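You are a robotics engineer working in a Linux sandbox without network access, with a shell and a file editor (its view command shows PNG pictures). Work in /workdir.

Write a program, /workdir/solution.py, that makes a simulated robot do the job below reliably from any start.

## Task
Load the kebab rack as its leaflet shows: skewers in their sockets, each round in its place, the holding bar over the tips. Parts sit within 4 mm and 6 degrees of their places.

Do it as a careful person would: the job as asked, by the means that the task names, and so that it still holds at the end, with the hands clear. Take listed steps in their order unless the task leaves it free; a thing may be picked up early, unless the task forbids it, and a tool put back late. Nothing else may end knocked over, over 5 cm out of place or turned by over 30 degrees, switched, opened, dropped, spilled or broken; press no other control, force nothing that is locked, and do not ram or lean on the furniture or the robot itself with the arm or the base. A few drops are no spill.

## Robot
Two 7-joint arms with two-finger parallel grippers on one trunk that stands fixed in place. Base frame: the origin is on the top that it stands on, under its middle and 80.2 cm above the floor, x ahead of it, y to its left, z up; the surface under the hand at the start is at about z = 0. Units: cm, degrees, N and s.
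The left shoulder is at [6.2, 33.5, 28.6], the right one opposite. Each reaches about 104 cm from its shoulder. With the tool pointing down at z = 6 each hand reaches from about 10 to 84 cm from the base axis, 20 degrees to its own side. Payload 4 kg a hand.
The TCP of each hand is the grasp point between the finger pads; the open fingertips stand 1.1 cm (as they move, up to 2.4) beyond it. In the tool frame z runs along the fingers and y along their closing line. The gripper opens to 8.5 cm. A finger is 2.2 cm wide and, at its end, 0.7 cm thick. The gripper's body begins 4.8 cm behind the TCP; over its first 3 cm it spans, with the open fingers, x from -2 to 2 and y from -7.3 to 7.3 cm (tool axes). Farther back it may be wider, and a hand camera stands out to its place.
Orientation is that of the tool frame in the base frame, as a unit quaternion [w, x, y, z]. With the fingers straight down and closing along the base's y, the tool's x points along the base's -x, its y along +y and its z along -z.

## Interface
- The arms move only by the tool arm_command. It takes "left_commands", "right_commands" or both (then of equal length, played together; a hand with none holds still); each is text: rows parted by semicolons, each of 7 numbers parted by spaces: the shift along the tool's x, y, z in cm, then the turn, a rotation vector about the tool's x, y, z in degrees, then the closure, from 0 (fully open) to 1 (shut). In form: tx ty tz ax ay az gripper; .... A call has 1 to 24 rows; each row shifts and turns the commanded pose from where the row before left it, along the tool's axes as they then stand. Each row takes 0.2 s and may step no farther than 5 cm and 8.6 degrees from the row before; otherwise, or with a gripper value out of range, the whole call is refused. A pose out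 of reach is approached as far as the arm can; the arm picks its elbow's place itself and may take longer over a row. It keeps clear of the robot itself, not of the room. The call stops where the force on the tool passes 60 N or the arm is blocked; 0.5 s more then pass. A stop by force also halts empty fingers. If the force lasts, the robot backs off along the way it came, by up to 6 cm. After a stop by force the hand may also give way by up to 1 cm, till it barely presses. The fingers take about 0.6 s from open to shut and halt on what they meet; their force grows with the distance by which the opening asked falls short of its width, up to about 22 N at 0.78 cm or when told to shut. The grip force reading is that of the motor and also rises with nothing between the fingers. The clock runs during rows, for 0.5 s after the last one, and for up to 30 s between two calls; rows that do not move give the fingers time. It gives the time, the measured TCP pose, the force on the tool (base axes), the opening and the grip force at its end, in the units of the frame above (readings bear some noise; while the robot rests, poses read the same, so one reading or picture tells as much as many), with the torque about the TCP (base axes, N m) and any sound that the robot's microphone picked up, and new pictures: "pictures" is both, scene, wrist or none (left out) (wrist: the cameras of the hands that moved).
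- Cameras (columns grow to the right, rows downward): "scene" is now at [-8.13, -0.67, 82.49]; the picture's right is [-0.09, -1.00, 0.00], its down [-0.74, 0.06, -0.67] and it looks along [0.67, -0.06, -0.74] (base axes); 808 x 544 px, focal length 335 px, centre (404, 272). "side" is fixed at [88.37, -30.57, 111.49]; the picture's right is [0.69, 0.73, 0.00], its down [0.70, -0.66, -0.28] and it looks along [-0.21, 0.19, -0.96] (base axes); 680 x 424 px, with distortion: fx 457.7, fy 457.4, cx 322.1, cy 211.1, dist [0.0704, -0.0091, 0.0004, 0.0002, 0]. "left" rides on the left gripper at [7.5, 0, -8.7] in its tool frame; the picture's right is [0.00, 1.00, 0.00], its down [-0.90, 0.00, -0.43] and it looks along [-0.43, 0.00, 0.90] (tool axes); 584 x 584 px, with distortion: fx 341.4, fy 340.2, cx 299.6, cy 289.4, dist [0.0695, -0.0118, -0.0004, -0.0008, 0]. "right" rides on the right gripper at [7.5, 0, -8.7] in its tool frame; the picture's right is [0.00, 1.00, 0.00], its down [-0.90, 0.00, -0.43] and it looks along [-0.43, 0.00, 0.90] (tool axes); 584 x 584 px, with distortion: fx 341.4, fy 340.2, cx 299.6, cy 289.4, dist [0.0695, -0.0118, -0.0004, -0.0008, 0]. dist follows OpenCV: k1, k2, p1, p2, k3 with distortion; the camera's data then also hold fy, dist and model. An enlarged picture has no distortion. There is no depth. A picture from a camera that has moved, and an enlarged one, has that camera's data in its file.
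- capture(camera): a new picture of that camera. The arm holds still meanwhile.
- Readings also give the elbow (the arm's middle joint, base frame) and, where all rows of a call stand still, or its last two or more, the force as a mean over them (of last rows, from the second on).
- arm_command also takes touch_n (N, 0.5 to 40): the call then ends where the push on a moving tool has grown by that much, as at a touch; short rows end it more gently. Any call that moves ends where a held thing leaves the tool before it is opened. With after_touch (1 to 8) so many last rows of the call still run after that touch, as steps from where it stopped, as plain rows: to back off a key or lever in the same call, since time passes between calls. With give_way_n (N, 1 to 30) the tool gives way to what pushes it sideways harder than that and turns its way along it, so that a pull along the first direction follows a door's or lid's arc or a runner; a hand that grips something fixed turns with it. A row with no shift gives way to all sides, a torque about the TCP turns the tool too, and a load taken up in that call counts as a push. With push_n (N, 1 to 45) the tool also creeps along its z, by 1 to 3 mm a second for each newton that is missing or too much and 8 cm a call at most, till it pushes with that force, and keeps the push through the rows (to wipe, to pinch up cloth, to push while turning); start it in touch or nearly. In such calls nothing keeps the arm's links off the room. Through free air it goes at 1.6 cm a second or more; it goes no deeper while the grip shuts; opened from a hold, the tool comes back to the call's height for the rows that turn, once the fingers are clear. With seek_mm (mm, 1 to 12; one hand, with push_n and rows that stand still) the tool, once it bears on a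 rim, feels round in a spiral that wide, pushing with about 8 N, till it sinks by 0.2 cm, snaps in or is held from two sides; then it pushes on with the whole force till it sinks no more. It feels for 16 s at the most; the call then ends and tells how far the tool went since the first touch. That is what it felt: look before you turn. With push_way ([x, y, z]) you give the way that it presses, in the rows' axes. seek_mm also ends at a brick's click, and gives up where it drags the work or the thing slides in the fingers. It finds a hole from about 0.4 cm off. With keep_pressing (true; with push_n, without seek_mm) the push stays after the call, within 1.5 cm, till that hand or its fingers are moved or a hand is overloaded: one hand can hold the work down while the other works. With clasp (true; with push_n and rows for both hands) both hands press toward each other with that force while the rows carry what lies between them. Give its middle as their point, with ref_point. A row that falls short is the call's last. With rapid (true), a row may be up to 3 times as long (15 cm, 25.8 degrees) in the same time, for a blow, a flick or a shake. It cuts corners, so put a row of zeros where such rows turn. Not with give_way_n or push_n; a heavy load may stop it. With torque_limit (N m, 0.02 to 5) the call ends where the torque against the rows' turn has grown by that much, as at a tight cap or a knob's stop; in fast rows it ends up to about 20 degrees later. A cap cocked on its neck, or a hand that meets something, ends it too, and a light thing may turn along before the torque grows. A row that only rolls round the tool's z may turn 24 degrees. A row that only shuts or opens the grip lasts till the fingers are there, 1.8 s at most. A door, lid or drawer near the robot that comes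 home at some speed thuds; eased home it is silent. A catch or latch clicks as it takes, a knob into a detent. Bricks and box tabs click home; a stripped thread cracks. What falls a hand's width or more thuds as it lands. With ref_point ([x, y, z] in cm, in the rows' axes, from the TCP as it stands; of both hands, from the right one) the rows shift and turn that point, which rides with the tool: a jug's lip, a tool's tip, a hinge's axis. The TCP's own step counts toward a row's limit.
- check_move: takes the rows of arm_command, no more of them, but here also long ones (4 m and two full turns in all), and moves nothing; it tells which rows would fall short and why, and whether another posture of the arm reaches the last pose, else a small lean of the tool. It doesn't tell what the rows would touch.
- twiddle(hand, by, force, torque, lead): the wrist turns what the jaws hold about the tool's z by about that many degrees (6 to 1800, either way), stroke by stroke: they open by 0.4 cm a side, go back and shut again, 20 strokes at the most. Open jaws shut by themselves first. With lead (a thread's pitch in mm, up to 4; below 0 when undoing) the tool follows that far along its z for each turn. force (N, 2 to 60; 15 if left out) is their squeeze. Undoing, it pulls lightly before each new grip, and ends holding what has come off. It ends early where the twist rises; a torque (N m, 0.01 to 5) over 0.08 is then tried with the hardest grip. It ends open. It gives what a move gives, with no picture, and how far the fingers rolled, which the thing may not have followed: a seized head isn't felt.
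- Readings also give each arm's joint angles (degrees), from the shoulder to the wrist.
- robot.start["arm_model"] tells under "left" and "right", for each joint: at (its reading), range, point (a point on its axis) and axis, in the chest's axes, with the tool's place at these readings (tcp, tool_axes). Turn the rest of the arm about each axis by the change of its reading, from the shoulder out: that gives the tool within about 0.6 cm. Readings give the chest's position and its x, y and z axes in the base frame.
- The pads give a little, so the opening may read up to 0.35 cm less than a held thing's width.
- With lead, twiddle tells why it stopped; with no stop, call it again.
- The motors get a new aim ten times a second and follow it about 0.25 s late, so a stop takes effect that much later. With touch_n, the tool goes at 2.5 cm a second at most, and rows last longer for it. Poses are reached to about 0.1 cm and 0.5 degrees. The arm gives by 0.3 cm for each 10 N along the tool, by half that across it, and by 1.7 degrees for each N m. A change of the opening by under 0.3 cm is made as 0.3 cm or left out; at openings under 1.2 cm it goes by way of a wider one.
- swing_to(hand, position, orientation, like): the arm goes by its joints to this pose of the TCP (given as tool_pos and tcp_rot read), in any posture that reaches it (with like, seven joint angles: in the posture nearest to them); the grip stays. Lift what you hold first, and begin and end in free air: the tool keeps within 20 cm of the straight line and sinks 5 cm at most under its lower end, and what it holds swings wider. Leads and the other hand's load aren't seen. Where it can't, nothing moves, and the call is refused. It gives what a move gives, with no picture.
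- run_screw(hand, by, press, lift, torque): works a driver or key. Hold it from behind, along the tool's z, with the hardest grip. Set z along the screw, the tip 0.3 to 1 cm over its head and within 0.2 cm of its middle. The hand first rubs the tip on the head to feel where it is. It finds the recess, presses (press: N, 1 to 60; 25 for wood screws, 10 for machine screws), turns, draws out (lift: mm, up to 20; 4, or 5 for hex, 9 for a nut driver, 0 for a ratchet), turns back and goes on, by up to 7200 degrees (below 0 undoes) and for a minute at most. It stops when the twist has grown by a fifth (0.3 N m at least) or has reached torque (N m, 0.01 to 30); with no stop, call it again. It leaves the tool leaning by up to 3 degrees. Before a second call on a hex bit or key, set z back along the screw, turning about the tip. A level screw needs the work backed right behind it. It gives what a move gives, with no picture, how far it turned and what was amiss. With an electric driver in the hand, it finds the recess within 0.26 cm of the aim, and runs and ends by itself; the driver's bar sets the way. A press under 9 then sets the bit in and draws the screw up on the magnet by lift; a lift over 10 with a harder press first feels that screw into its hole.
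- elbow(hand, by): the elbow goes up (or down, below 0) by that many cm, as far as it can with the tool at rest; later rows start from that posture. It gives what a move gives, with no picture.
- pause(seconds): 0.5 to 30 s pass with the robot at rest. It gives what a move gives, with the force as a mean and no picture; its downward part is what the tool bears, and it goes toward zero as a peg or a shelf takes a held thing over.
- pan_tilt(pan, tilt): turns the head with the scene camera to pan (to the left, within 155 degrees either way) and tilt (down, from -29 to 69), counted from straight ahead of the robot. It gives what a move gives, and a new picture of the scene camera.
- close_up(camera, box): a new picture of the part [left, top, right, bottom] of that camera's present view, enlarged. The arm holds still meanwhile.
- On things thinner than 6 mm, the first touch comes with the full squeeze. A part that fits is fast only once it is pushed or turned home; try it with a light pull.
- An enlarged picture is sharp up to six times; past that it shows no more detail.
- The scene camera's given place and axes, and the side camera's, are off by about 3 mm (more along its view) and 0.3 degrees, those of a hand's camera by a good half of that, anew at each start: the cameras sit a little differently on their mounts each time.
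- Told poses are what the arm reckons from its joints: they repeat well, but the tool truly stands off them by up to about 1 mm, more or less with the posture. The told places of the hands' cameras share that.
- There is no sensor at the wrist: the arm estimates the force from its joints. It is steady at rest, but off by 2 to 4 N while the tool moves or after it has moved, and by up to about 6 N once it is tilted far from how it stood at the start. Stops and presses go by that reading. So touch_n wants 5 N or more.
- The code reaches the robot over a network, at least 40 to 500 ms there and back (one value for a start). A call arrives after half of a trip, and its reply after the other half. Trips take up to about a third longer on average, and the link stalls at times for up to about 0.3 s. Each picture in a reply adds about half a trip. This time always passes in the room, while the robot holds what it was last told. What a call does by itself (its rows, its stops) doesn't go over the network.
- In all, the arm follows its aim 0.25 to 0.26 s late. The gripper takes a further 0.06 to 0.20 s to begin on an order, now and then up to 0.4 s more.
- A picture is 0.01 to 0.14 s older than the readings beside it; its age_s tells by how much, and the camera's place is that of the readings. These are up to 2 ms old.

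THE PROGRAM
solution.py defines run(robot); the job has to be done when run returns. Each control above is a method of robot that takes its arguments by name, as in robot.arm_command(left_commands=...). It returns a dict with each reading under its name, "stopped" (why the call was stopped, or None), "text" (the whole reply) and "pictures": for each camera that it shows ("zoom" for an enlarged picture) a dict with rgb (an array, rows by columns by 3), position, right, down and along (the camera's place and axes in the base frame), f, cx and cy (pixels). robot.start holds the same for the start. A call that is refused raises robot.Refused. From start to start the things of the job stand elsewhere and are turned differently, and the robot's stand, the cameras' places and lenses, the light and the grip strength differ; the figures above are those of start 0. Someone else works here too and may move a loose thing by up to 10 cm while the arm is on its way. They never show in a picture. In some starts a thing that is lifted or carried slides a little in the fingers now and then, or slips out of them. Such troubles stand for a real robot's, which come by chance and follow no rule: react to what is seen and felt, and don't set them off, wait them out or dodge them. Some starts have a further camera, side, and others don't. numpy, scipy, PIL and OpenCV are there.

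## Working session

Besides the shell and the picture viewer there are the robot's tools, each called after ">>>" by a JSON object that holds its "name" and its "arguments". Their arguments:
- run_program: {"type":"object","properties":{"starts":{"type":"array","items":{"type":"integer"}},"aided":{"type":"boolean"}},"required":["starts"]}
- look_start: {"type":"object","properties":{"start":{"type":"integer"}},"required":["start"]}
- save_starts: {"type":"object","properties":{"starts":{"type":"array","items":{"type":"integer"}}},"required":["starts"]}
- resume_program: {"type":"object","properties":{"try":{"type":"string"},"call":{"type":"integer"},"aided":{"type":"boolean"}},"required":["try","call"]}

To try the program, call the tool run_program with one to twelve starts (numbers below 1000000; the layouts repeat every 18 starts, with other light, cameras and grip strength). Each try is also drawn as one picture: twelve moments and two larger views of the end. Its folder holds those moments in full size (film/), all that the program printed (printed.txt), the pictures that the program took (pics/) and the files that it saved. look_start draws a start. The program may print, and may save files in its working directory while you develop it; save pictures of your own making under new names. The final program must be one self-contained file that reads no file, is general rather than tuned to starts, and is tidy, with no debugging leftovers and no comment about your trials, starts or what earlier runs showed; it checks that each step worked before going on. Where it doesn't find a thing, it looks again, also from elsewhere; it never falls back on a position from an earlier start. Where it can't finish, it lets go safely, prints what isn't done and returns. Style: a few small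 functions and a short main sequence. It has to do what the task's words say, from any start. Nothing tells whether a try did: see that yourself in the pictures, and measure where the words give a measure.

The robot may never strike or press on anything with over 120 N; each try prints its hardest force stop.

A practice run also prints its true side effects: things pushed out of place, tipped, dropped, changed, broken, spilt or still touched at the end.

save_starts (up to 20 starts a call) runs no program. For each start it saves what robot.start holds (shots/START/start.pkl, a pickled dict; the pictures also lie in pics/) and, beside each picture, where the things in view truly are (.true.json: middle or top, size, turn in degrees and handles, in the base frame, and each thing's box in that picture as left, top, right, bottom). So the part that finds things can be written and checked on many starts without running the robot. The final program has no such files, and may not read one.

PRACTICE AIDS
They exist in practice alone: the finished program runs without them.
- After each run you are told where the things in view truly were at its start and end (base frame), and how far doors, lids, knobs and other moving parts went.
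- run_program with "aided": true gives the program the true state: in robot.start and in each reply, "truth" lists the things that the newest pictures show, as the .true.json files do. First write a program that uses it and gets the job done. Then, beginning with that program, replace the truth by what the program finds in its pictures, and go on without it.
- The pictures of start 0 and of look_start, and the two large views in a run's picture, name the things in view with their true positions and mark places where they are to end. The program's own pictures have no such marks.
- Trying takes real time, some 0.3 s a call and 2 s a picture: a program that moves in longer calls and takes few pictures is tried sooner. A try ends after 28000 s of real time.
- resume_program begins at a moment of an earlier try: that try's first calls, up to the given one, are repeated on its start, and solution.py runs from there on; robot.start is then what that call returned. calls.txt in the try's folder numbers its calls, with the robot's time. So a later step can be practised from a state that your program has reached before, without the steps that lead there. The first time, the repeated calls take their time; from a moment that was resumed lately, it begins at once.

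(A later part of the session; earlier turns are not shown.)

```bash
cd /workdir && ls && cat src/a_shapes.py src/b_view.py
```

```text
dev.py
geo.py
lib0.py
mk.sh
mont.py
old
pics
runs
shots
solution.py
src
start0
t1.py
t2.py
t3.py
t4.py
t5.py
t6.py
tab.py
v
"""Loads the kebab rack: three skewers, nine rounds in the leaflet's order, then the holding bar.

Lengths are cm, angles degrees, poses 4 x 4 matrices. Every thing is a set of upright prisms in its own frame;
the same prisms give its edges in a picture, what it hides, and the room that it takes.
"""
from collections import Counter, namedtuple
from contextlib import suppress
from itertools import product
from operator import itemgetter

import cv2
import numpy as np
from scipy.spatial import cKDTree
from scipy.spatial.transform import Rotation

# The leaflet, from the bottom up, and from left to right for one who faces the rack's front.
LAYERS = (("corn", "onion", "zucchini"), ("sausage", "corn", "sausage"), ("zucchini", "sausage", "onion"))
SOCKETS, POSTS = (-7.0, 0.0, 7.0), (-12.8, 12.8)
BOARD_Z = 1.0
LOOK = 8.0  # how far above a grasp the hand looks at the thing
ROUNDS = {"corn": (2.16, 1.34), "onion": (2.1, 1.92), "zucchini": (1.94,), "sausage": (1.65,)}  # radii of rim and core
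COLOURS = {"sausage": (-8, 17, 0.3), "wood": (8, 32, 0.3), "corn": (34, 54, 0.45), "zucchini": (58, 160, 0.2),
           "board": (190, 235, 0.16), "onion": (280, 348, 0.15)}  # hue from, hue to, least saturation
SURE = {"rack": 0.16, "skewer": 0.25, "bar": 0.3, **dict.fromkeys(ROUNDS, 0.3)}  # least score of a true match
UP = np.array([0.0, 0.0, 1.0])
Thing = namedtuple("Thing", "kind pose")
Plan = namedtuple("Plan", "arm thing twist grip goal drop direct")
first = itemgetter(0)


class Mishap(Exception):
    """A step did not work out."""


def unit(v):
    return v / np.maximum(np.linalg.norm(v, axis=-1, keepdims=True), 1e-9)


def wrap(angle):
    return (angle + 180) % 360 - 180


def azimuth(v):
    return np.degrees(np.arctan2(v[1], v[0]))


def frame(origin=(0, 0, 0), turn=(0, 0, 0)):
    pose = np.eye(4)
    pose[:3, :3], pose[:3, 3] = Rotation.from_rotvec(turn, degrees=True).as_matrix(), origin
    return pose


def spin(angle):
    return frame(turn=angle * UP)


def turn_of(pose):
    return Rotation.from_matrix(pose[:3, :3]).as_rotvec(degrees=True)


def apply(pose, points):
    return np.asarray(points, float) @ pose[:3, :3].T + pose[:3, 3]


def raised(pose, by):
    return frame(by * UP) @ pose


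def apart(a, b):
    return np.linalg.norm(a[:2, 3] - b[:2, 3])


def between(a, b):
    """The pose b as seen from the pose a."""
    return np.linalg.inv(a) @ b


def tube(radius, low, high, y=0.0):
    return 0, y, radius, radius, radius, low, high


def block(x0, x1, y0, y1, low, high, corner=0.0):
    return (x0 + x1) / 2, (y0 + y1) / 2, abs(x1 - x0) / 2, abs(y1 - y0) / 2, corner, low, high


def marks(radii, z, ys=(0.0,)):
    return [tube(radius, face, face, y) for radius in radii for face in (-z, z) for y in ys]


SHAPES = {kind: [tube(rim, -1.2, 1.2), *marks([*core, 0.38], 1.2)] for kind, (rim, *core) in ROUNDS.items()}
SHAPES["skewer"] = [tube(0.3, -2.6, 9.8), tube(1.39, -0.2, 0.2), tube(0.1, 11, 11)]
SHAPES["held up"] = [*SHAPES["skewer"], tube(1.3, -2.6, -0.2)]
SHAPES["bar"] = [block(-1.3, 1.3, -14, 14, -0.4, 0.4), *marks([0.44], 0.4, SOCKETS), *marks([0.38], 0.4, POSTS)]
SHAPES["rack"] = [block(-6, 6, -15, 15, 2.2, 2.2, corner=2.0),
                  *(tube(*size, y) for y in SOCKETS for size in ((0.9, 1.6, 4.0), (0.425, 4.0, 4.0))),
                  *(tube(*size, y) for y in POSTS for size in ((0.6, 1.6, 12.6), (0.32, 12.6, 13.6), (0.17, 14.1, 14.1)))]


THICKNESS = {"skewer": 0.6, "bar": 2.6, "corn": 4.2, "onion": 4.15, "zucchini": 3.95, "sausage": 3.35}
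SLOTS = [*(("skewer", frame((0, y, 4.2))) for y in SOCKETS),
         *((kind, frame((0, y, 5.6 + 2.4 * level))) for level, layer in enumerate(LAYERS) for y, kind in zip(SOCKETS, layer)),
         ("bar", frame((0, 0, 13.0)))]

# pad, height: the point that is gripped, along the tool and along the thing. width: the opening on the way down.
# near: the height over the grasp from which the hand feels its way. angles: the turns under which the thing is the same.
# leans: grips that can place it; odd_leans: those that can only put it down. lying: its pose on the board.
# hover, entry: its height when it is measured over the rack, and when it first meets it. aside: see hover_over.
Handling = namedtuple("Handling", "pad height width near angles leans odd_leans lying hover entry aside")
HANDLING = {kind: Handling(1.3, 0.7, THICKNESS[kind] + 1.8, 3, range(0, 360, 10), (25, 32, 17), (40, 0, -35, -45),
                           frame(2.2 * UP), 18.4, 16.4, (-3.5, 0)) for kind in ROUNDS}
HANDLING["skewer"] = Handling(0.8, 7.4, 3.0, 6, range(0, 360, 10), (0, 10, -10, 17, -45), (), frame(2.4 * UP, (96.7, 0, 0)),
                              11.2, 6.6, (-1.5, 0))
HANDLING["bar"] = Handling(1.6, 0.0, 4.6, 2.5, (0, 180), (0, 10, -10, 20, -20), (), frame(1.4 * UP), 18.2, 15.6, (0, 3))


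def hand_shape(width):
    """Pads, fingers, links, body, wrist and camera, in the tool frame."""
    w = width / 2
    finger = [(1.15, w, w + 0.8, -1.4, 2.4), (1.2, w + 0.6, w + 1.5, -1.4, 1.3), (1.6, w, w + 3.4, -4.8, -0.8),
              (2.0, w, 7.4, -4.8, -3.0)]
    return [*(block(-x, x, side * y0, side * y1, z0, z1) for x, y0, y1, z0, z1 in finger for side in (-1, 1)),
            block(-2, 2, -7.4, 7.4, -9.8, -4.7), tube(3.8, -14, -9.7), tube(4.7, -36, -14),
            block(-5.6, -2.8, -1.6, 1.6, -14, -8.1), block(3.8, 10.1, -1.6, 1.6, -12, -8.1),
            block(3, 8.2, -4.7, 4.7, -21, -13)]


def corners(shape):
    return np.array([corner for cx, cy, hx, hy, _, low, high in shape
                     for corner in product((cx - hx, cx + hx), (cy - hy, cy + hy), (low, high))])


def distance(shape, pose, points):
    """Each point's distance from the shape at this pose; below 0 inside."""
    cx, cy, hx, hy, corner, low, high = np.array(shape, np.float32).T
    x, y, z = np.moveaxis(((points - pose[:3, 3]) @ pose[:3, :3]).astype(np.float32)[..., None], -2, 0)
    x, y, z = abs(x - cx) - hx + corner, abs(y - cy) - hy + corner, np.maximum(low - z, z - high)
    flat = np.hypot(np.maximum(x, 0), np.maximum(y, 0)) + np.minimum(np.maximum(x, y), 0) - corner
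    return (np.hypot(np.maximum(flat, 0), np.maximum(z, 0)) + np.minimum(np.maximum(flat, z), 0)).min(-1)


def perimeter(prism):
    """Points round a prism's section, and the outward direction at each."""
    cx, cy, hx, hy, corner = prism[:5]
    points, normals = [], []
    for quarter, (sx, sy) in enumerate(((1, 1), (-1, 1), (-1, -1), (1, -1))):
        start = np.array([sx * (hx - corner), sy * (hy - corner), 0])
        end = np.array([-sy * (hx - corner), sx * (hy - corner), 0])
        arc = (np.arange(n := int(np.ceil(5 * np.sqrt(corner)))) + 0.5) / max(n, 1)
        side = (np.arange(n := int(np.ceil(np.linalg.norm(end - start)))) + 0.5) / max(n, 1)
        angle = (quarter + np.r_[arc, np.ones(n)]) * np.pi / 2
        normals.append(np.stack([np.cos(angle), np.sin(angle), 0 * angle], 1))
        points.append(start + np.r_[0 * arc, side][:, None] * (end - start) + corner * normals[-1])
    return np.vstack(points) + [cx, cy, 0], np.vstack(normals)


def surface(shape):
    return np.vstack([perimeter(prism)[0] + z * UP for prism in shape
                      for z in np.linspace(*prism[5:], int(np.ceil(prism[6] - prism[5])) + 1)])


def outline(shape, eye):
    """Points on the shape's rims and flanks as seen from the eye, and the edge's direction at each."""
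    points, ways = [], []
    for prism in shape:
        rim, normal = perimeter(prism)
        low, high = prism[5:]
        for z in {low, high}:
            points.append(rim + z * UP)
            ways.append(np.cross(UP, normal))
        if prism[2] == prism[4] < np.hypot(*(eye[:2] - prism[:2])):
            heights = np.arange(low + 0.3, high, 0.6)[:, None] * UP
            for side in (-1, 1):
                points.append([*prism[:2], 0] + side * prism[4] * unit(np.cross(UP, eye - [*prism[:2], 0])) + heights)
                ways.append(0 * heights + UP)
    return np.vstack(points), np.vstack(ways)


def attitudes(kind):
    """The ways in which a thing can lie about, the usual one first."""
    def tipped(z, tilt, directions):
        return [frame(z * UP, tilt * spin(direction)[:3, 0]) for direction in directions]

    if kind == "skewer":
        return [frame(3.6 * UP), *tipped(2.4, 96.7, range(0, 360, 5))]
    if kind in ROUNDS:
        return [frame(2.2 * UP), frame(1.2 * UP), *tipped(1.9, 20, range(0, 360, 30)), *tipped(1.9, 32, range(0, 360, 30)),
                *tipped(BOARD_Z + ROUNDS[kind][0], 90, range(0, 180, 15))]
    return [raised(spin(angle), 2.6 * (kind == "bar")) for angle in range(-90, 90, 3)]


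def resting(kind, pose):
    """The shape of a loose thing, with the holder under a standing skewer."""
    return SHAPES["held up" if kind == "skewer" and pose[2, 2] > 0.9 else kind]


def slack(kind, pose):
    """How far a fit may shift a thing along its axes and turn it about them."""
    if kind in ROUNDS:
        tilt = 0.01 if pose[2, 2] > 0.99 else 5
        return np.array([0.4, 0.4, 0.3, tilt, tilt, 0.01])
    return np.array({"skewer": (0.4, 0.4, 0.4, 3, 3, 0.01), "bar": (0.4, 0.5, 0.5, 2, 2, 2),
                     "rack": (0.4, 0.4, 0.3, 0.01, 0.01, 1.5)}[kind])


def grid(half_x, half_y, step):
    return np.array([(x, y, 0) for x in np.arange(-half_x, half_x + 0.01, step) for y in np.arange(-half_y, half_y + 0.01, step)])


class View:
    """A picture, and the means to find a shape in it by its edges. hiding: shapes and poses that block the view."""

    def __init__(self, picture, hiding=()):
        self.camera, self.hiding = picture, list(hiding)
        self.eye = np.array(picture["position"], float)
        self.axes = np.array([picture["right"], picture["down"], picture["along"]], float)
        self.size = np.array(picture["rgb"].shape[1::-1])
        rgb = cv2.GaussianBlur(picture["rgb"].astype(np.float32) / 255, (0, 0), 0.8)
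        hue, saturation, value = cv2.split(cv2.cvtColor(rgb, cv2.COLOR_RGB2HSV))
        exposed = (value > 0.08) & (rgb[..., 1] < 0.95)
        self.masks = {name: np.float32(((hue - low) % 360 < high - low) & (saturation > least) & exposed)
                      for name, (low, high, least) in COLOURS.items()}
        self.masks["steel"] = 1 - self.masks["board"] - self.masks["wood"]
        self.slope = gx, gy = [cv2.Sobel(rgb, -1, *way, scale=1 / 8) for way in ((1, 0), (0, 1))]
        self.tensor = np.dstack([(gx * gx - gy * gy).sum(2), 2 * (gx * gy).sum(2), (gx * gx + gy * gy).sum(2)])
        self.grain = 4 * np.percentile(self.tensor[..., 2], 30) + 2e-4

    def project(self, points):
        c, local = self.camera, ((points - self.eye) @ self.axes.T).astype(np.float32)
        x, y = (local[..., i] / np.maximum(local[..., 2], 0.1) for i in (0, 1))
        if "dist" in c:
            (k1, k2, p1, p2, _), r2 = map(float, c["dist"]), np.minimum(x * x + y * y, 3)
            gain = 1 + r2 * (k1 + k2 * r2) + 2 * (p1 * y + p2 * x)
            x, y = x * gain + p2 * r2, y * gain + p1 * r2
        return np.stack([c["cx"] + c["f"] * x, c["cy"] + c.get("fy", c["f"]) * y], -1)

    def pixels(self, length, pose):
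        return length * self.camera["f"] / np.linalg.norm(pose[:3, 3] - self.eye)

    @staticmethod
    def sample(image, uv):
        flat = np.resize(uv.astype(np.float32) - 0.5, (uv.size // 2000 + 1, 1000, 2))
        values = cv2.remap(image, flat, None, cv2.INTER_LINEAR).reshape(-1, *image.shape[2:])
        return values[:uv.size // 2].reshape(uv.shape[:-1] + image.shape[2:])

    def shows(self, points, hiding):
        """Which points lie in the picture and behind none of the hiding shapes."""
        uv, sight = self.project(points), self.eye - points
        seen = np.all((uv > 4) & (uv < self.size - 4), 1)
        reach = np.minimum(np.linalg.norm(sight, axis=1, keepdims=True) - 4, 30) * unit(sight)
        for shape, pose in hiding:
            rays = points[seen, None] + reach[seen, None] * np.linspace(0.1, 1, 60)[:, None] ** 2
            seen[seen] = distance([prism for prism in shape if prism[5] < prism[6]], pose, rays).min(1) > -0.02
        return seen

    def visible(self, shape, pose, hiding):
        coarse = [prism for prism in shape if self.pixels(prism[2], pose) > 1.3]
        points, ways = outline(coarse, apply(np.linalg.inv(pose), self.eye))
        seen = self.shows(apply(pose, points), [(shape, pose), *hiding])
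        return points[seen], ways[seen]

    def trace(self, points, ways):
        """Where edge points fall in the picture, and the edge's normal there."""
        uv = self.project(points)
        return uv, unit(self.project(points + 0.1 * ways) - uv)[..., ::-1] * np.float32([1, -1])

    def agreement(self, tensor, uv, normal, weight=1.0):
        """The share of an outline that edges bear out, counting most the direction in which they do so least."""
        (a, b, power), (x, y) = np.moveaxis(self.sample(tensor, uv), -1, 0), np.moveaxis(normal, -1, 0)
        along = weight * (a * (x * x - y * y) + 2 * b * x * y) / (power + self.grain)
        across = np.swapaxes(normal, -1, -2)
        shares = np.linalg.solve(across @ normal + 0.5 * np.eye(2), across * along[..., None, :] @ normal)
        mean = np.trace(shares, axis1=-1, axis2=-2) / 2
        return mean - 0.7 * np.sqrt(np.maximum(mean ** 2 - np.linalg.det(shares), 0))

    def search(self, kind, poses, places):
        """The agreement of each pose (rows), shifted to each place (columns)."""
        middle = frame(places[np.linalg.norm(places - places.mean(0), axis=1).argmin()])
        tensor = cv2.GaussianBlur(self.tensor, (0, 0), max(1.0, self.pixels(0.22, middle)))
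        scores = np.zeros((len(poses), len(places)))
        for row, pose in zip(scores, poses):
            points, ways = self.visible(resting(kind, pose), middle @ pose, ())
            few = slice(None, None, len(points) // 60 + 1)
            if len(points):
                row[:] = self.agreement(tensor, *self.trace(apply(pose, points[few]) + places[:, None], ways[few] @ pose[:3, :3].T))
        return scores

    def nearest_edges(self, uv, normal, reach):
        """The offset along each normal of the likeliest edge within reach, and its clearness."""
        offsets = np.linspace(-reach, reach, int(2 * reach) + 3)
        gx, gy = (self.sample(g, uv[:, None] + offsets[:, None] * normal[:, None]) for g in self.slope)
        steep = np.linalg.norm(gx * normal[:, None, :1] + gy * normal[:, None, 1:], axis=2)
        before, here, after = steep[:, :-2], steep[:, 1:-1], steep[:, 2:]
        clear = (here > before) * (here >= after) * here / (here + np.sqrt(self.grain))
        peak = (after - before) / np.maximum(4 * here - 2 * before - 2 * after, 1e-6) * (offsets[1] - offsets[0])
        best = np.arange(len(uv)), (clear * np.exp(-(offsets[1:-1] / reach) ** 2)).argmax(1)
        return np.clip((offsets[1:-1] + peak)[best], -reach, reach), clear[best]

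    def settle(self, points, ways, pose, slack, change):
        """Draws an outline, at pose and moved by change, onto the picture's edges; gives the score and the change."""
        stiffness = np.diag(slack ** -2.0)
        for reach in np.geomspace(max(3, self.pixels(0.4, pose)), max(2.5, self.pixels(0.15, pose)), 6):
            now = pose @ frame(change[:3], change[3:])
            uv, normal = self.trace(apply(now, points), ways @ now[:3, :3].T)
            offset, clear = self.nearest_edges(uv, normal, reach)
            motions = [*np.eye(3)[:, None] + 0 * points, *np.cross(np.radians(np.eye(3))[:, None], points)]
            slope = ((self.project(apply(now, points + 0.1 * np.array(motions))) - uv) * normal).sum(2) / 0.1
            step = np.zeros(6)
            for scale in np.geomspace(reach, reach / 3, 4):
                hold = clear / (1 + ((offset - step @ slope) / scale) ** 2) ** 2
                step = np.linalg.solve(slope * hold @ slope.T + stiffness, slope * hold @ offset - stiffness @ change)
            change = change + step
        return self.agreement(self.tensor, uv, normal, hold) - 0.005 * change @ stiffness @ change, change

    def fit(self, shape, pose, slack, tries=12):
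        """The score (about 0.3 to 0.8 where the shape is there) and pose of the best match near pose."""
        starts = np.random.default_rng(0).uniform(-1, 1, (tries, 6)) * slack * np.linspace(0, 1, tries)[:, None]
        for _ in range(2):
            points, ways = self.visible(shape, pose @ frame(starts[0][:3], starts[0][3:]), self.hiding)
            if len(points) < 15:
                return 0.0, pose
            score, *starts = max((self.settle(points, ways, pose, slack, start) for start in starts), key=first)
        return score, pose @ frame(starts[0][:3], starts[0][3:])

    def tint(self, kind, pose):
        """How much of a round at this pose has this kind's colour."""
        return self.sample(self.masks[kind], self.project(apply(pose, surface([tube(r, -1, 1) for r in (1, 1.8)])))).mean()

    def locate(self, kind, poses, near, reach):
        """The score and pose of a thing within reach of that point that lies in one of these poses."""
        places = grid(reach, reach, 0.33) + near * (1 - UP)
        scores, found = self.search(kind, poses, places), []
        for i in {0, *scores.max(1).argsort()[-5:]}:
            pose = frame(places[scores[i].argmax()]) @ poses[i]
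            score, pose = self.fit(resting(kind, pose), pose, slack(kind, pose), tries=4)
            found.append((score * (1.15 if i == 0 else 1), pose))
        return max(found, key=first)

    def spot(self, kind, poses, places):
        """The scores and poses of the things of this kind that show at these places."""
        uv, blur = self.project(places + 2.6 * UP), self.pixels(0.8, frame(places.mean(0)))
        tint, busy = (self.sample(cv2.GaussianBlur(image, (0, 0), blur), uv)
                      for image in (self.masks.get(kind, self.masks["steel"]), self.tensor[..., 2]))
        places = places[(tint > 0.05) & (busy > self.grain)]
        places = places[self.shows(places + 2.6 * UP, self.hiding)]
        scores, found = self.search(kind, poses, places).max(0) if len(places) else np.zeros(1), []
        while len(found) < 6 and scores.max() > SURE[kind]:
            peak = places[scores.argmax()]
            scores[np.linalg.norm(places - peak, axis=1) < 3] = 0
            found.append(self.locate(kind, poses, peak, 1.0))
        return [(score, pose) for score, pose in found if score > SURE[kind]
                and (kind not in ROUNDS or kind == max(ROUNDS, key=lambda other: self.tint(other, pose)))]

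    def box(self, points):
        uv = self.project(points)
        return [int(edge) for edge in (*np.clip(uv.min(0), 0, self.size - 20), *np.clip(uv.max(0), 20, self.size))]
```

```bash
cd /workdir && cat src/c_arm.py src/d_bench.py
```

```text
def facing(heading, lean=0.0):
    """Fingers down, the camera on the side of heading, and the fingertips swung that way by lean."""
    return spin(heading) @ frame(turn=(0, -lean, 0)) @ frame(turn=(180, 0, 0))


class Arm:
    """One arm: aim is its commanded pose, pose the measured one, load the thing that it holds, in the tool frame."""

    UPPER, FORE, HAND = 42.1, 31.4, 31.0
    ELBOW_UP = [-14, 10, 0, 85, 0, 85, 44]

    def __init__(self, robot, name):
        self.robot, self.name, self.side = robot, name, 1 if name == "left" else -1
        self.shoulder = np.add(robot.start["chest position"], robot.start["arm_model"][name]["point"][1])
        self.home = frame((40, 46 * self.side, 38)) @ facing(-30 * self.side)
        self.width, self.load = 8.5, None
        self.read(robot.start)
        self.aim = self.pose

    def read(self, reply):
        self.pose = frame(reply[self.name + "_tool_pos"])
        self.pose[:3, :3] = Rotation.from_quat(np.roll(reply[self.name + "_tcp_rot"], -1)).as_matrix()
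        self.opening = reply[self.name + "_opening"]
        return reply

    def ease(self, tool):
        """Degrees left to the nearest joint's end at this pose, with the elbow up; below 0 out of reach."""
        wrist = tool[:3, 3] - self.HAND * tool[:3, 2] - self.shoulder
        span = np.linalg.norm(wrist)
        if not 24.5 < span < self.UPPER + self.FORE:
            return -1.0
        bend = np.degrees(np.arccos((span ** 2 - self.UPPER ** 2 - self.FORE ** 2) / (2 * self.UPPER * self.FORE)))
        dip = np.arccos((span ** 2 + self.FORE ** 2 - self.UPPER ** 2) / (2 * span * self.FORE))
        fore = np.cos(dip) * wrist / span - np.sin(dip) * unit(UP - wrist * wrist[2] / span ** 2)
        pitch = np.degrees(np.arccos(fore @ tool[:3, 2]))
        roll = np.degrees(np.arccos(np.clip(-unit(np.cross(fore, tool[:3, 2])) @ tool[:3, 1], -1, 1)))
        return min(bend - 12, 145 - bend, 117 - pitch, pitch - 10, (165 - roll) / 2)

    def heading(self, tool):
        """The tool's heading, counted so that a turn from one heading to another never passes the wrist's stop."""
        out = azimuth(tool[:3, 3] - self.HAND * tool[:3, 2] - self.shoulder)
        return out + wrap(azimuth(tool[:3, 1]) + 90 - out)

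    def path(self, goals, step):
        """Poses along straight lines from the aim through the goals."""
        poses = [self.aim]
        for b in goals:
            a = poses[-1]
            heading, swing, shift = self.heading(a), self.heading(b) - self.heading(a), b[:3, 3] - a[:3, 3]
            tip = turn_of(between(spin(-heading) @ a, spin(-heading - swing) @ b))
            count = int(max(np.linalg.norm(shift) / step, (abs(swing) + np.linalg.norm(tip)) / 7.5)) + 1
            poses += [frame(a[:3, 3] + t * shift) @ spin(t * swing) @ frame(-a[:3, 3]) @ a @ frame(turn=t * tip)
                      for t in np.arange(1, count + 1) / count] + [b]
        return poses

    def go(self, *goals, step=3.0, **options):
        """Moves through the goals; tells whether it got there. A load that has left the fingers is forgotten."""
        poses, closure = self.path(goals, step)[:-1], 1 - self.width / 8.5
        rows = [" ".join(f"{value:.4f}" for value in (*move[:3, 3], *turn_of(move), closure))
                for move in map(between, poses, poses[1:])]
        for i in range(0, len(rows), 24):
            reply = self.read(self.robot.arm_command(**{self.name + "_commands": "; ".join(rows[i:i + 24])}, **options))
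            self.aim = poses[min(i + 24, len(rows))]
            if self.load and self.opening < 0.5 * THICKNESS[self.load.kind]:
                self.load = None
            if reply["stopped"] or np.linalg.norm(self.aim[:3, 3] - self.pose[:3, 3]) > 0.8:
                self.aim = self.pose
                return False
        return True

    def jaws(self, width):
        self.width, self.load = width, None
        self.go(self.aim)

    def rise(self, height):
        """Goes straight up toward that height, as far as the arm reaches with ease."""
        tops = [raised(self.aim, by) for by in np.arange(height - self.aim[2, 3], 0, -1.0)]
        self.go(next((top for top in tops if self.ease(top) > 4), self.aim), step=2.0)

    def swing_home(self):
        quaternion = np.roll(Rotation.from_matrix(self.home[:3, :3]).as_quat(), 1).tolist()
        self.read(self.robot.swing_to(hand=self.name, position=self.home[:3, 3].tolist(), orientation=quaternion,
                                      like=self.ELBOW_UP))
        self.aim = self.pose

    def look(self, box=None):
        reply = self.read(self.robot.close_up(camera=self.name, box=box) if box else self.robot.capture(camera=self.name))
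        hiding = [(hand_shape(self.opening - 0.15 * (self.opening > 1))[:9], self.pose)]
        return View(reply["pictures"]["zoom" if box else self.name], hiding)


class Bench:
    """What is known of the table: the board, the rack with what is on it, the loose things, and the room left free."""

    def __init__(self, robot):
        self.robot, self.arms = robot, [Arm(robot, "left"), Arm(robot, "right")]
        self.board = self.rack = None
        self.loaded, self.loose, self.fixtures = list(SHAPES["rack"]), [], [np.zeros((0, 3))]
        self.wanted = Counter(kind for kind, _ in SLOTS)
        self.head_error = np.zeros(3)

    def head_view(self, box=None):
        reply = self.robot.close_up(camera="scene", box=box) if box else self.robot.capture(camera="scene")
        picture = reply["pictures"]["zoom" if box else "scene"]
        return View({**picture, "position": picture["position"] - self.head_error})

    def find_board(self):
        """Finds the blue board; its frame has y along it and x away from the robot."""
        places = grid(60, 90, 0.5) + [65, 0, BOARD_Z]
        for pan in (None, 0, 45, -45):
            if pan is not None:
                self.robot.pan_tilt(pan=pan, tilt=48)
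            view = self.head_view()
            blue = np.uint8(view.sample(view.masks["board"], view.project(places)) > 0.5).reshape(241, -1)
            _, labels = cv2.connectedComponents(cv2.morphologyEx(blue, cv2.MORPH_OPEN, np.ones((5, 5))))
            patch = places[labels.ravel() == np.bincount(labels.ravel(), blue.ravel()).argmax()]
            centre, size, angle = cv2.minAreaRect(np.float32(patch[:, :2]))
            if 70 < max(size) < 110 and view.shows(patch, ()).all():
                self.board = outward(frame((*centre, 0), (angle + 90 * (size[0] > size[1])) * UP))
                self.half = np.sort(size) / 2
                self.note_clutter(view)
                return
        raise Mishap("the board is not in sight")

    def note_clutter(self, view):
        """Whatever isn't bare table behind the board, the leaflet above all, is kept clear of."""
        points = apply(self.board, [(-self.half[0] - back, y, z) for back in range(2, 30, 2) for y in range(-60, 61, 2)
                                    for z in range(1, 26, 2) if z < 2 * back])
        bare = cv2.erode(cv2.medianBlur(view.masks["wood"] + view.masks["board"], 3), np.ones((3, 3)))
        self.fixtures.append(points[view.sample(bare, view.project(points)) < 0.5])

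    def sightings(self):
        """Batches of views of the board, each with the margin round it to search: from the head, then from the hands."""
        self.park()
        whole, stations = self.head_view(), np.linspace(-0.62, 0.62, 3) * self.half[1]
        tiles = [self.head_view(whole.box(apply(self.board, corners([block(-24, 20, y - 26, y + 26, 0, 7)])))) for y in stations]
        yield tiles, 3
        yield tiles + [whole], 15
        for y in np.linspace(-0.75, 0.75, 4) * self.half[1]:
            yield [self.look_down(apply(self.board, (0, y, 0)))], 15

    def survey(self, thorough=False):
        """Finds the rack and the things that are still to go on it, looking from more places while any are missing."""
        found, self.loose = {kind: [] for kind in +self.wanted}, []
        for views, margin in self.sightings():
            places = apply(self.board, grid(*(self.half + margin), 0.5))
            if self.rack is None and not self.find_rack(views, places):
                continue
            for view in views:
                view.hiding.append((self.loaded, self.rack))
            for kind, matches in found.items():
                if thorough or sum(thing.kind == kind for thing in self.loose) < self.wanted[kind]:
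                    poses = attitudes(kind)[:1 if kind == "skewer" and margin < 5 else None]
                    matches += [match for view in views for match in view.spot(kind, poses, places)]
            self.loose = [Thing(kind, pose) for kind in found for pose in distinct(found[kind])[:self.wanted[kind]]]
            if len(self.loose) == sum(self.wanted.values()) and not thorough:
                break
        if self.rack is None:
            raise Mishap("the rack is not in sight")

    def find_rack(self, views, places):
        """Finds the rack in these views, and again from close by, which also tells how far off the head's camera is."""
        for rough in distinct([match for view in views for match in view.spot("rack", attitudes("rack"), places)]):
            rough = outward(rough)
            score, rack = self.look_down(rough[:3, 3]).locate("rack", [raised(rough, -rough[2, 3])], rough[:3, 3], 2.5)
            if score > SURE["rack"]:
                error = (rough - rack)[:3, 3] * (1 - UP)
                self.rack, self.board, self.head_error = rack, frame(-error) @ self.board, self.head_error + error
                for view in views:
                    view.eye -= error
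                return True
        return False

    def look_down(self, point):
        """A hand's view of the board about that point, from well above everything."""
        options = [(min(arm.ease(tool), 35) - apart(tool, arm.aim) / 20, arm, tool) for arm in self.arms
                   for heading in range(0, 360, 20)
                   for tool in [frame(point * (1 - UP) + 26 * UP) @ facing(heading, 25) @ frame((-10, 0, -3))]]
        _, arm, tool = max(options, key=first)
        self.travel(arm, tool, 8.5)
        return arm.look()

    def obstacles(self, arm, near, reach, but=None):
        """Points on all that stands within reach of the pose near, other than this arm and the thing but."""
        other = self.arms[arm is self.arms[0]]
        things = [(resting(*thing), thing.pose) for thing in self.loose if thing is not but] + [(hand_shape(8.5), other.home)]
        things += [] if self.rack is None else [(self.loaded, self.rack)]
        points = np.vstack(self.fixtures + [apply(pose, surface(shape)) for shape, pose in things])
        return points[np.linalg.norm(points[:, :2] - near[:2, 3], axis=1) < reach]

    def over_floor(self, tool, width):
        """The tool's pose, raised as far as it takes to keep the hand off the board and the table."""
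        points = apply(tool, corners(hand_shape(width)))
        on_board = np.all(abs(apply(np.linalg.inv(self.board), points)[:, :2]) < self.half + 0.5, 1)
        return raised(tool, max(0, (BOARD_Z * on_board + 0.15 - points[:, 2]).max()))

    def travel(self, arm, goal, width=None):
        """Takes the hand and its load to the goal by the shortest of some ways that is in reach and clear of everything."""
        self.park(but=arm)
        arm.width = width or arm.width
        load, line = arm.load, arm.path([goal], 1.0)
        points = self.obstacles(arm, line[len(line) // 2], apart(arm.aim, goal) / 2 + 32)
        tree, across = cKDTree(points), unit(np.cross(UP, (goal - arm.aim)[:3, 3]))
        shapes = [(hand_shape(max(arm.width, arm.opening)), np.eye(4))] + ([(SHAPES[load.kind], load.pose)] if load else [])

        def margin(tool):
            near = points[tree.query_ball_point(apply(tool, (0, 0, -7)), 21)]
            room = min(distance(shape, tool @ pose, near).min(initial=9) for shape, pose in shapes)
            return min(room / 2, arm.ease(tool) / 10)

        def length(way):
            return np.linalg.norm(np.diff([pose[:3, 3] for pose in (arm.aim, *way)], axis=0), axis=1).sum()

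        ends = min(1, margin(arm.aim), margin(goal))
        ways = [[frame(side * across + max(0, top - pose[2, 3]) * UP) @ pose for pose in (line[i], line[-1 - j])] + [goal]
                for i, j in product((0, len(line) // 4, len(line) // 2 - 1), repeat=2)
                for top in (0, 17, 21, 24, 28, 33) for side in (0, -6, 6)]
        for least, way in product((0.9 * ends - 0.05, min(0.3, ends - 0.3)), sorted(ways, key=length)):
            if all(margin(tool) > least for tool in arm.path(way, 1.5)):
                if arm.go(*way) and arm.load is load:
                    return
                raise Mishap(f"the {load.kind} has left the fingers" if arm.load is not load else "the arm was stopped")
        raise Mishap("there is no clear way")

    def park(self, but=None):
        for arm in self.arms:
            if arm is not but and apart(arm.aim, arm.home) + abs(arm.aim - arm.home)[2, 3] > 2:
                self.travel(arm, arm.home, 8.5)
                arm.swing_home()

    def add(self, kind, slot):
        """Notes that a thing now sits in this slot of the rack."""
        self.loaded += [(x, y + slot[1, 3], *section, low + slot[2, 3], high + slot[2, 3]) for x, y, *section, low, high in SHAPES[kind]]
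        self.wanted[kind] -= 1


def outward(pose):
    """The same pose, or its half turn: the one whose x points away from the robot."""
    return pose @ spin(180 * (pose[:2, 0] @ pose[:2, 3] < 0))


def distinct(matches):
    """The poses of the matches, the best first, without those that repeat a better one."""
    poses = []
    for _, pose in sorted(matches, key=first, reverse=True):
        if all(apart(pose, other) > 2.5 for other in poses):
            poses.append(pose)
    return poses
```

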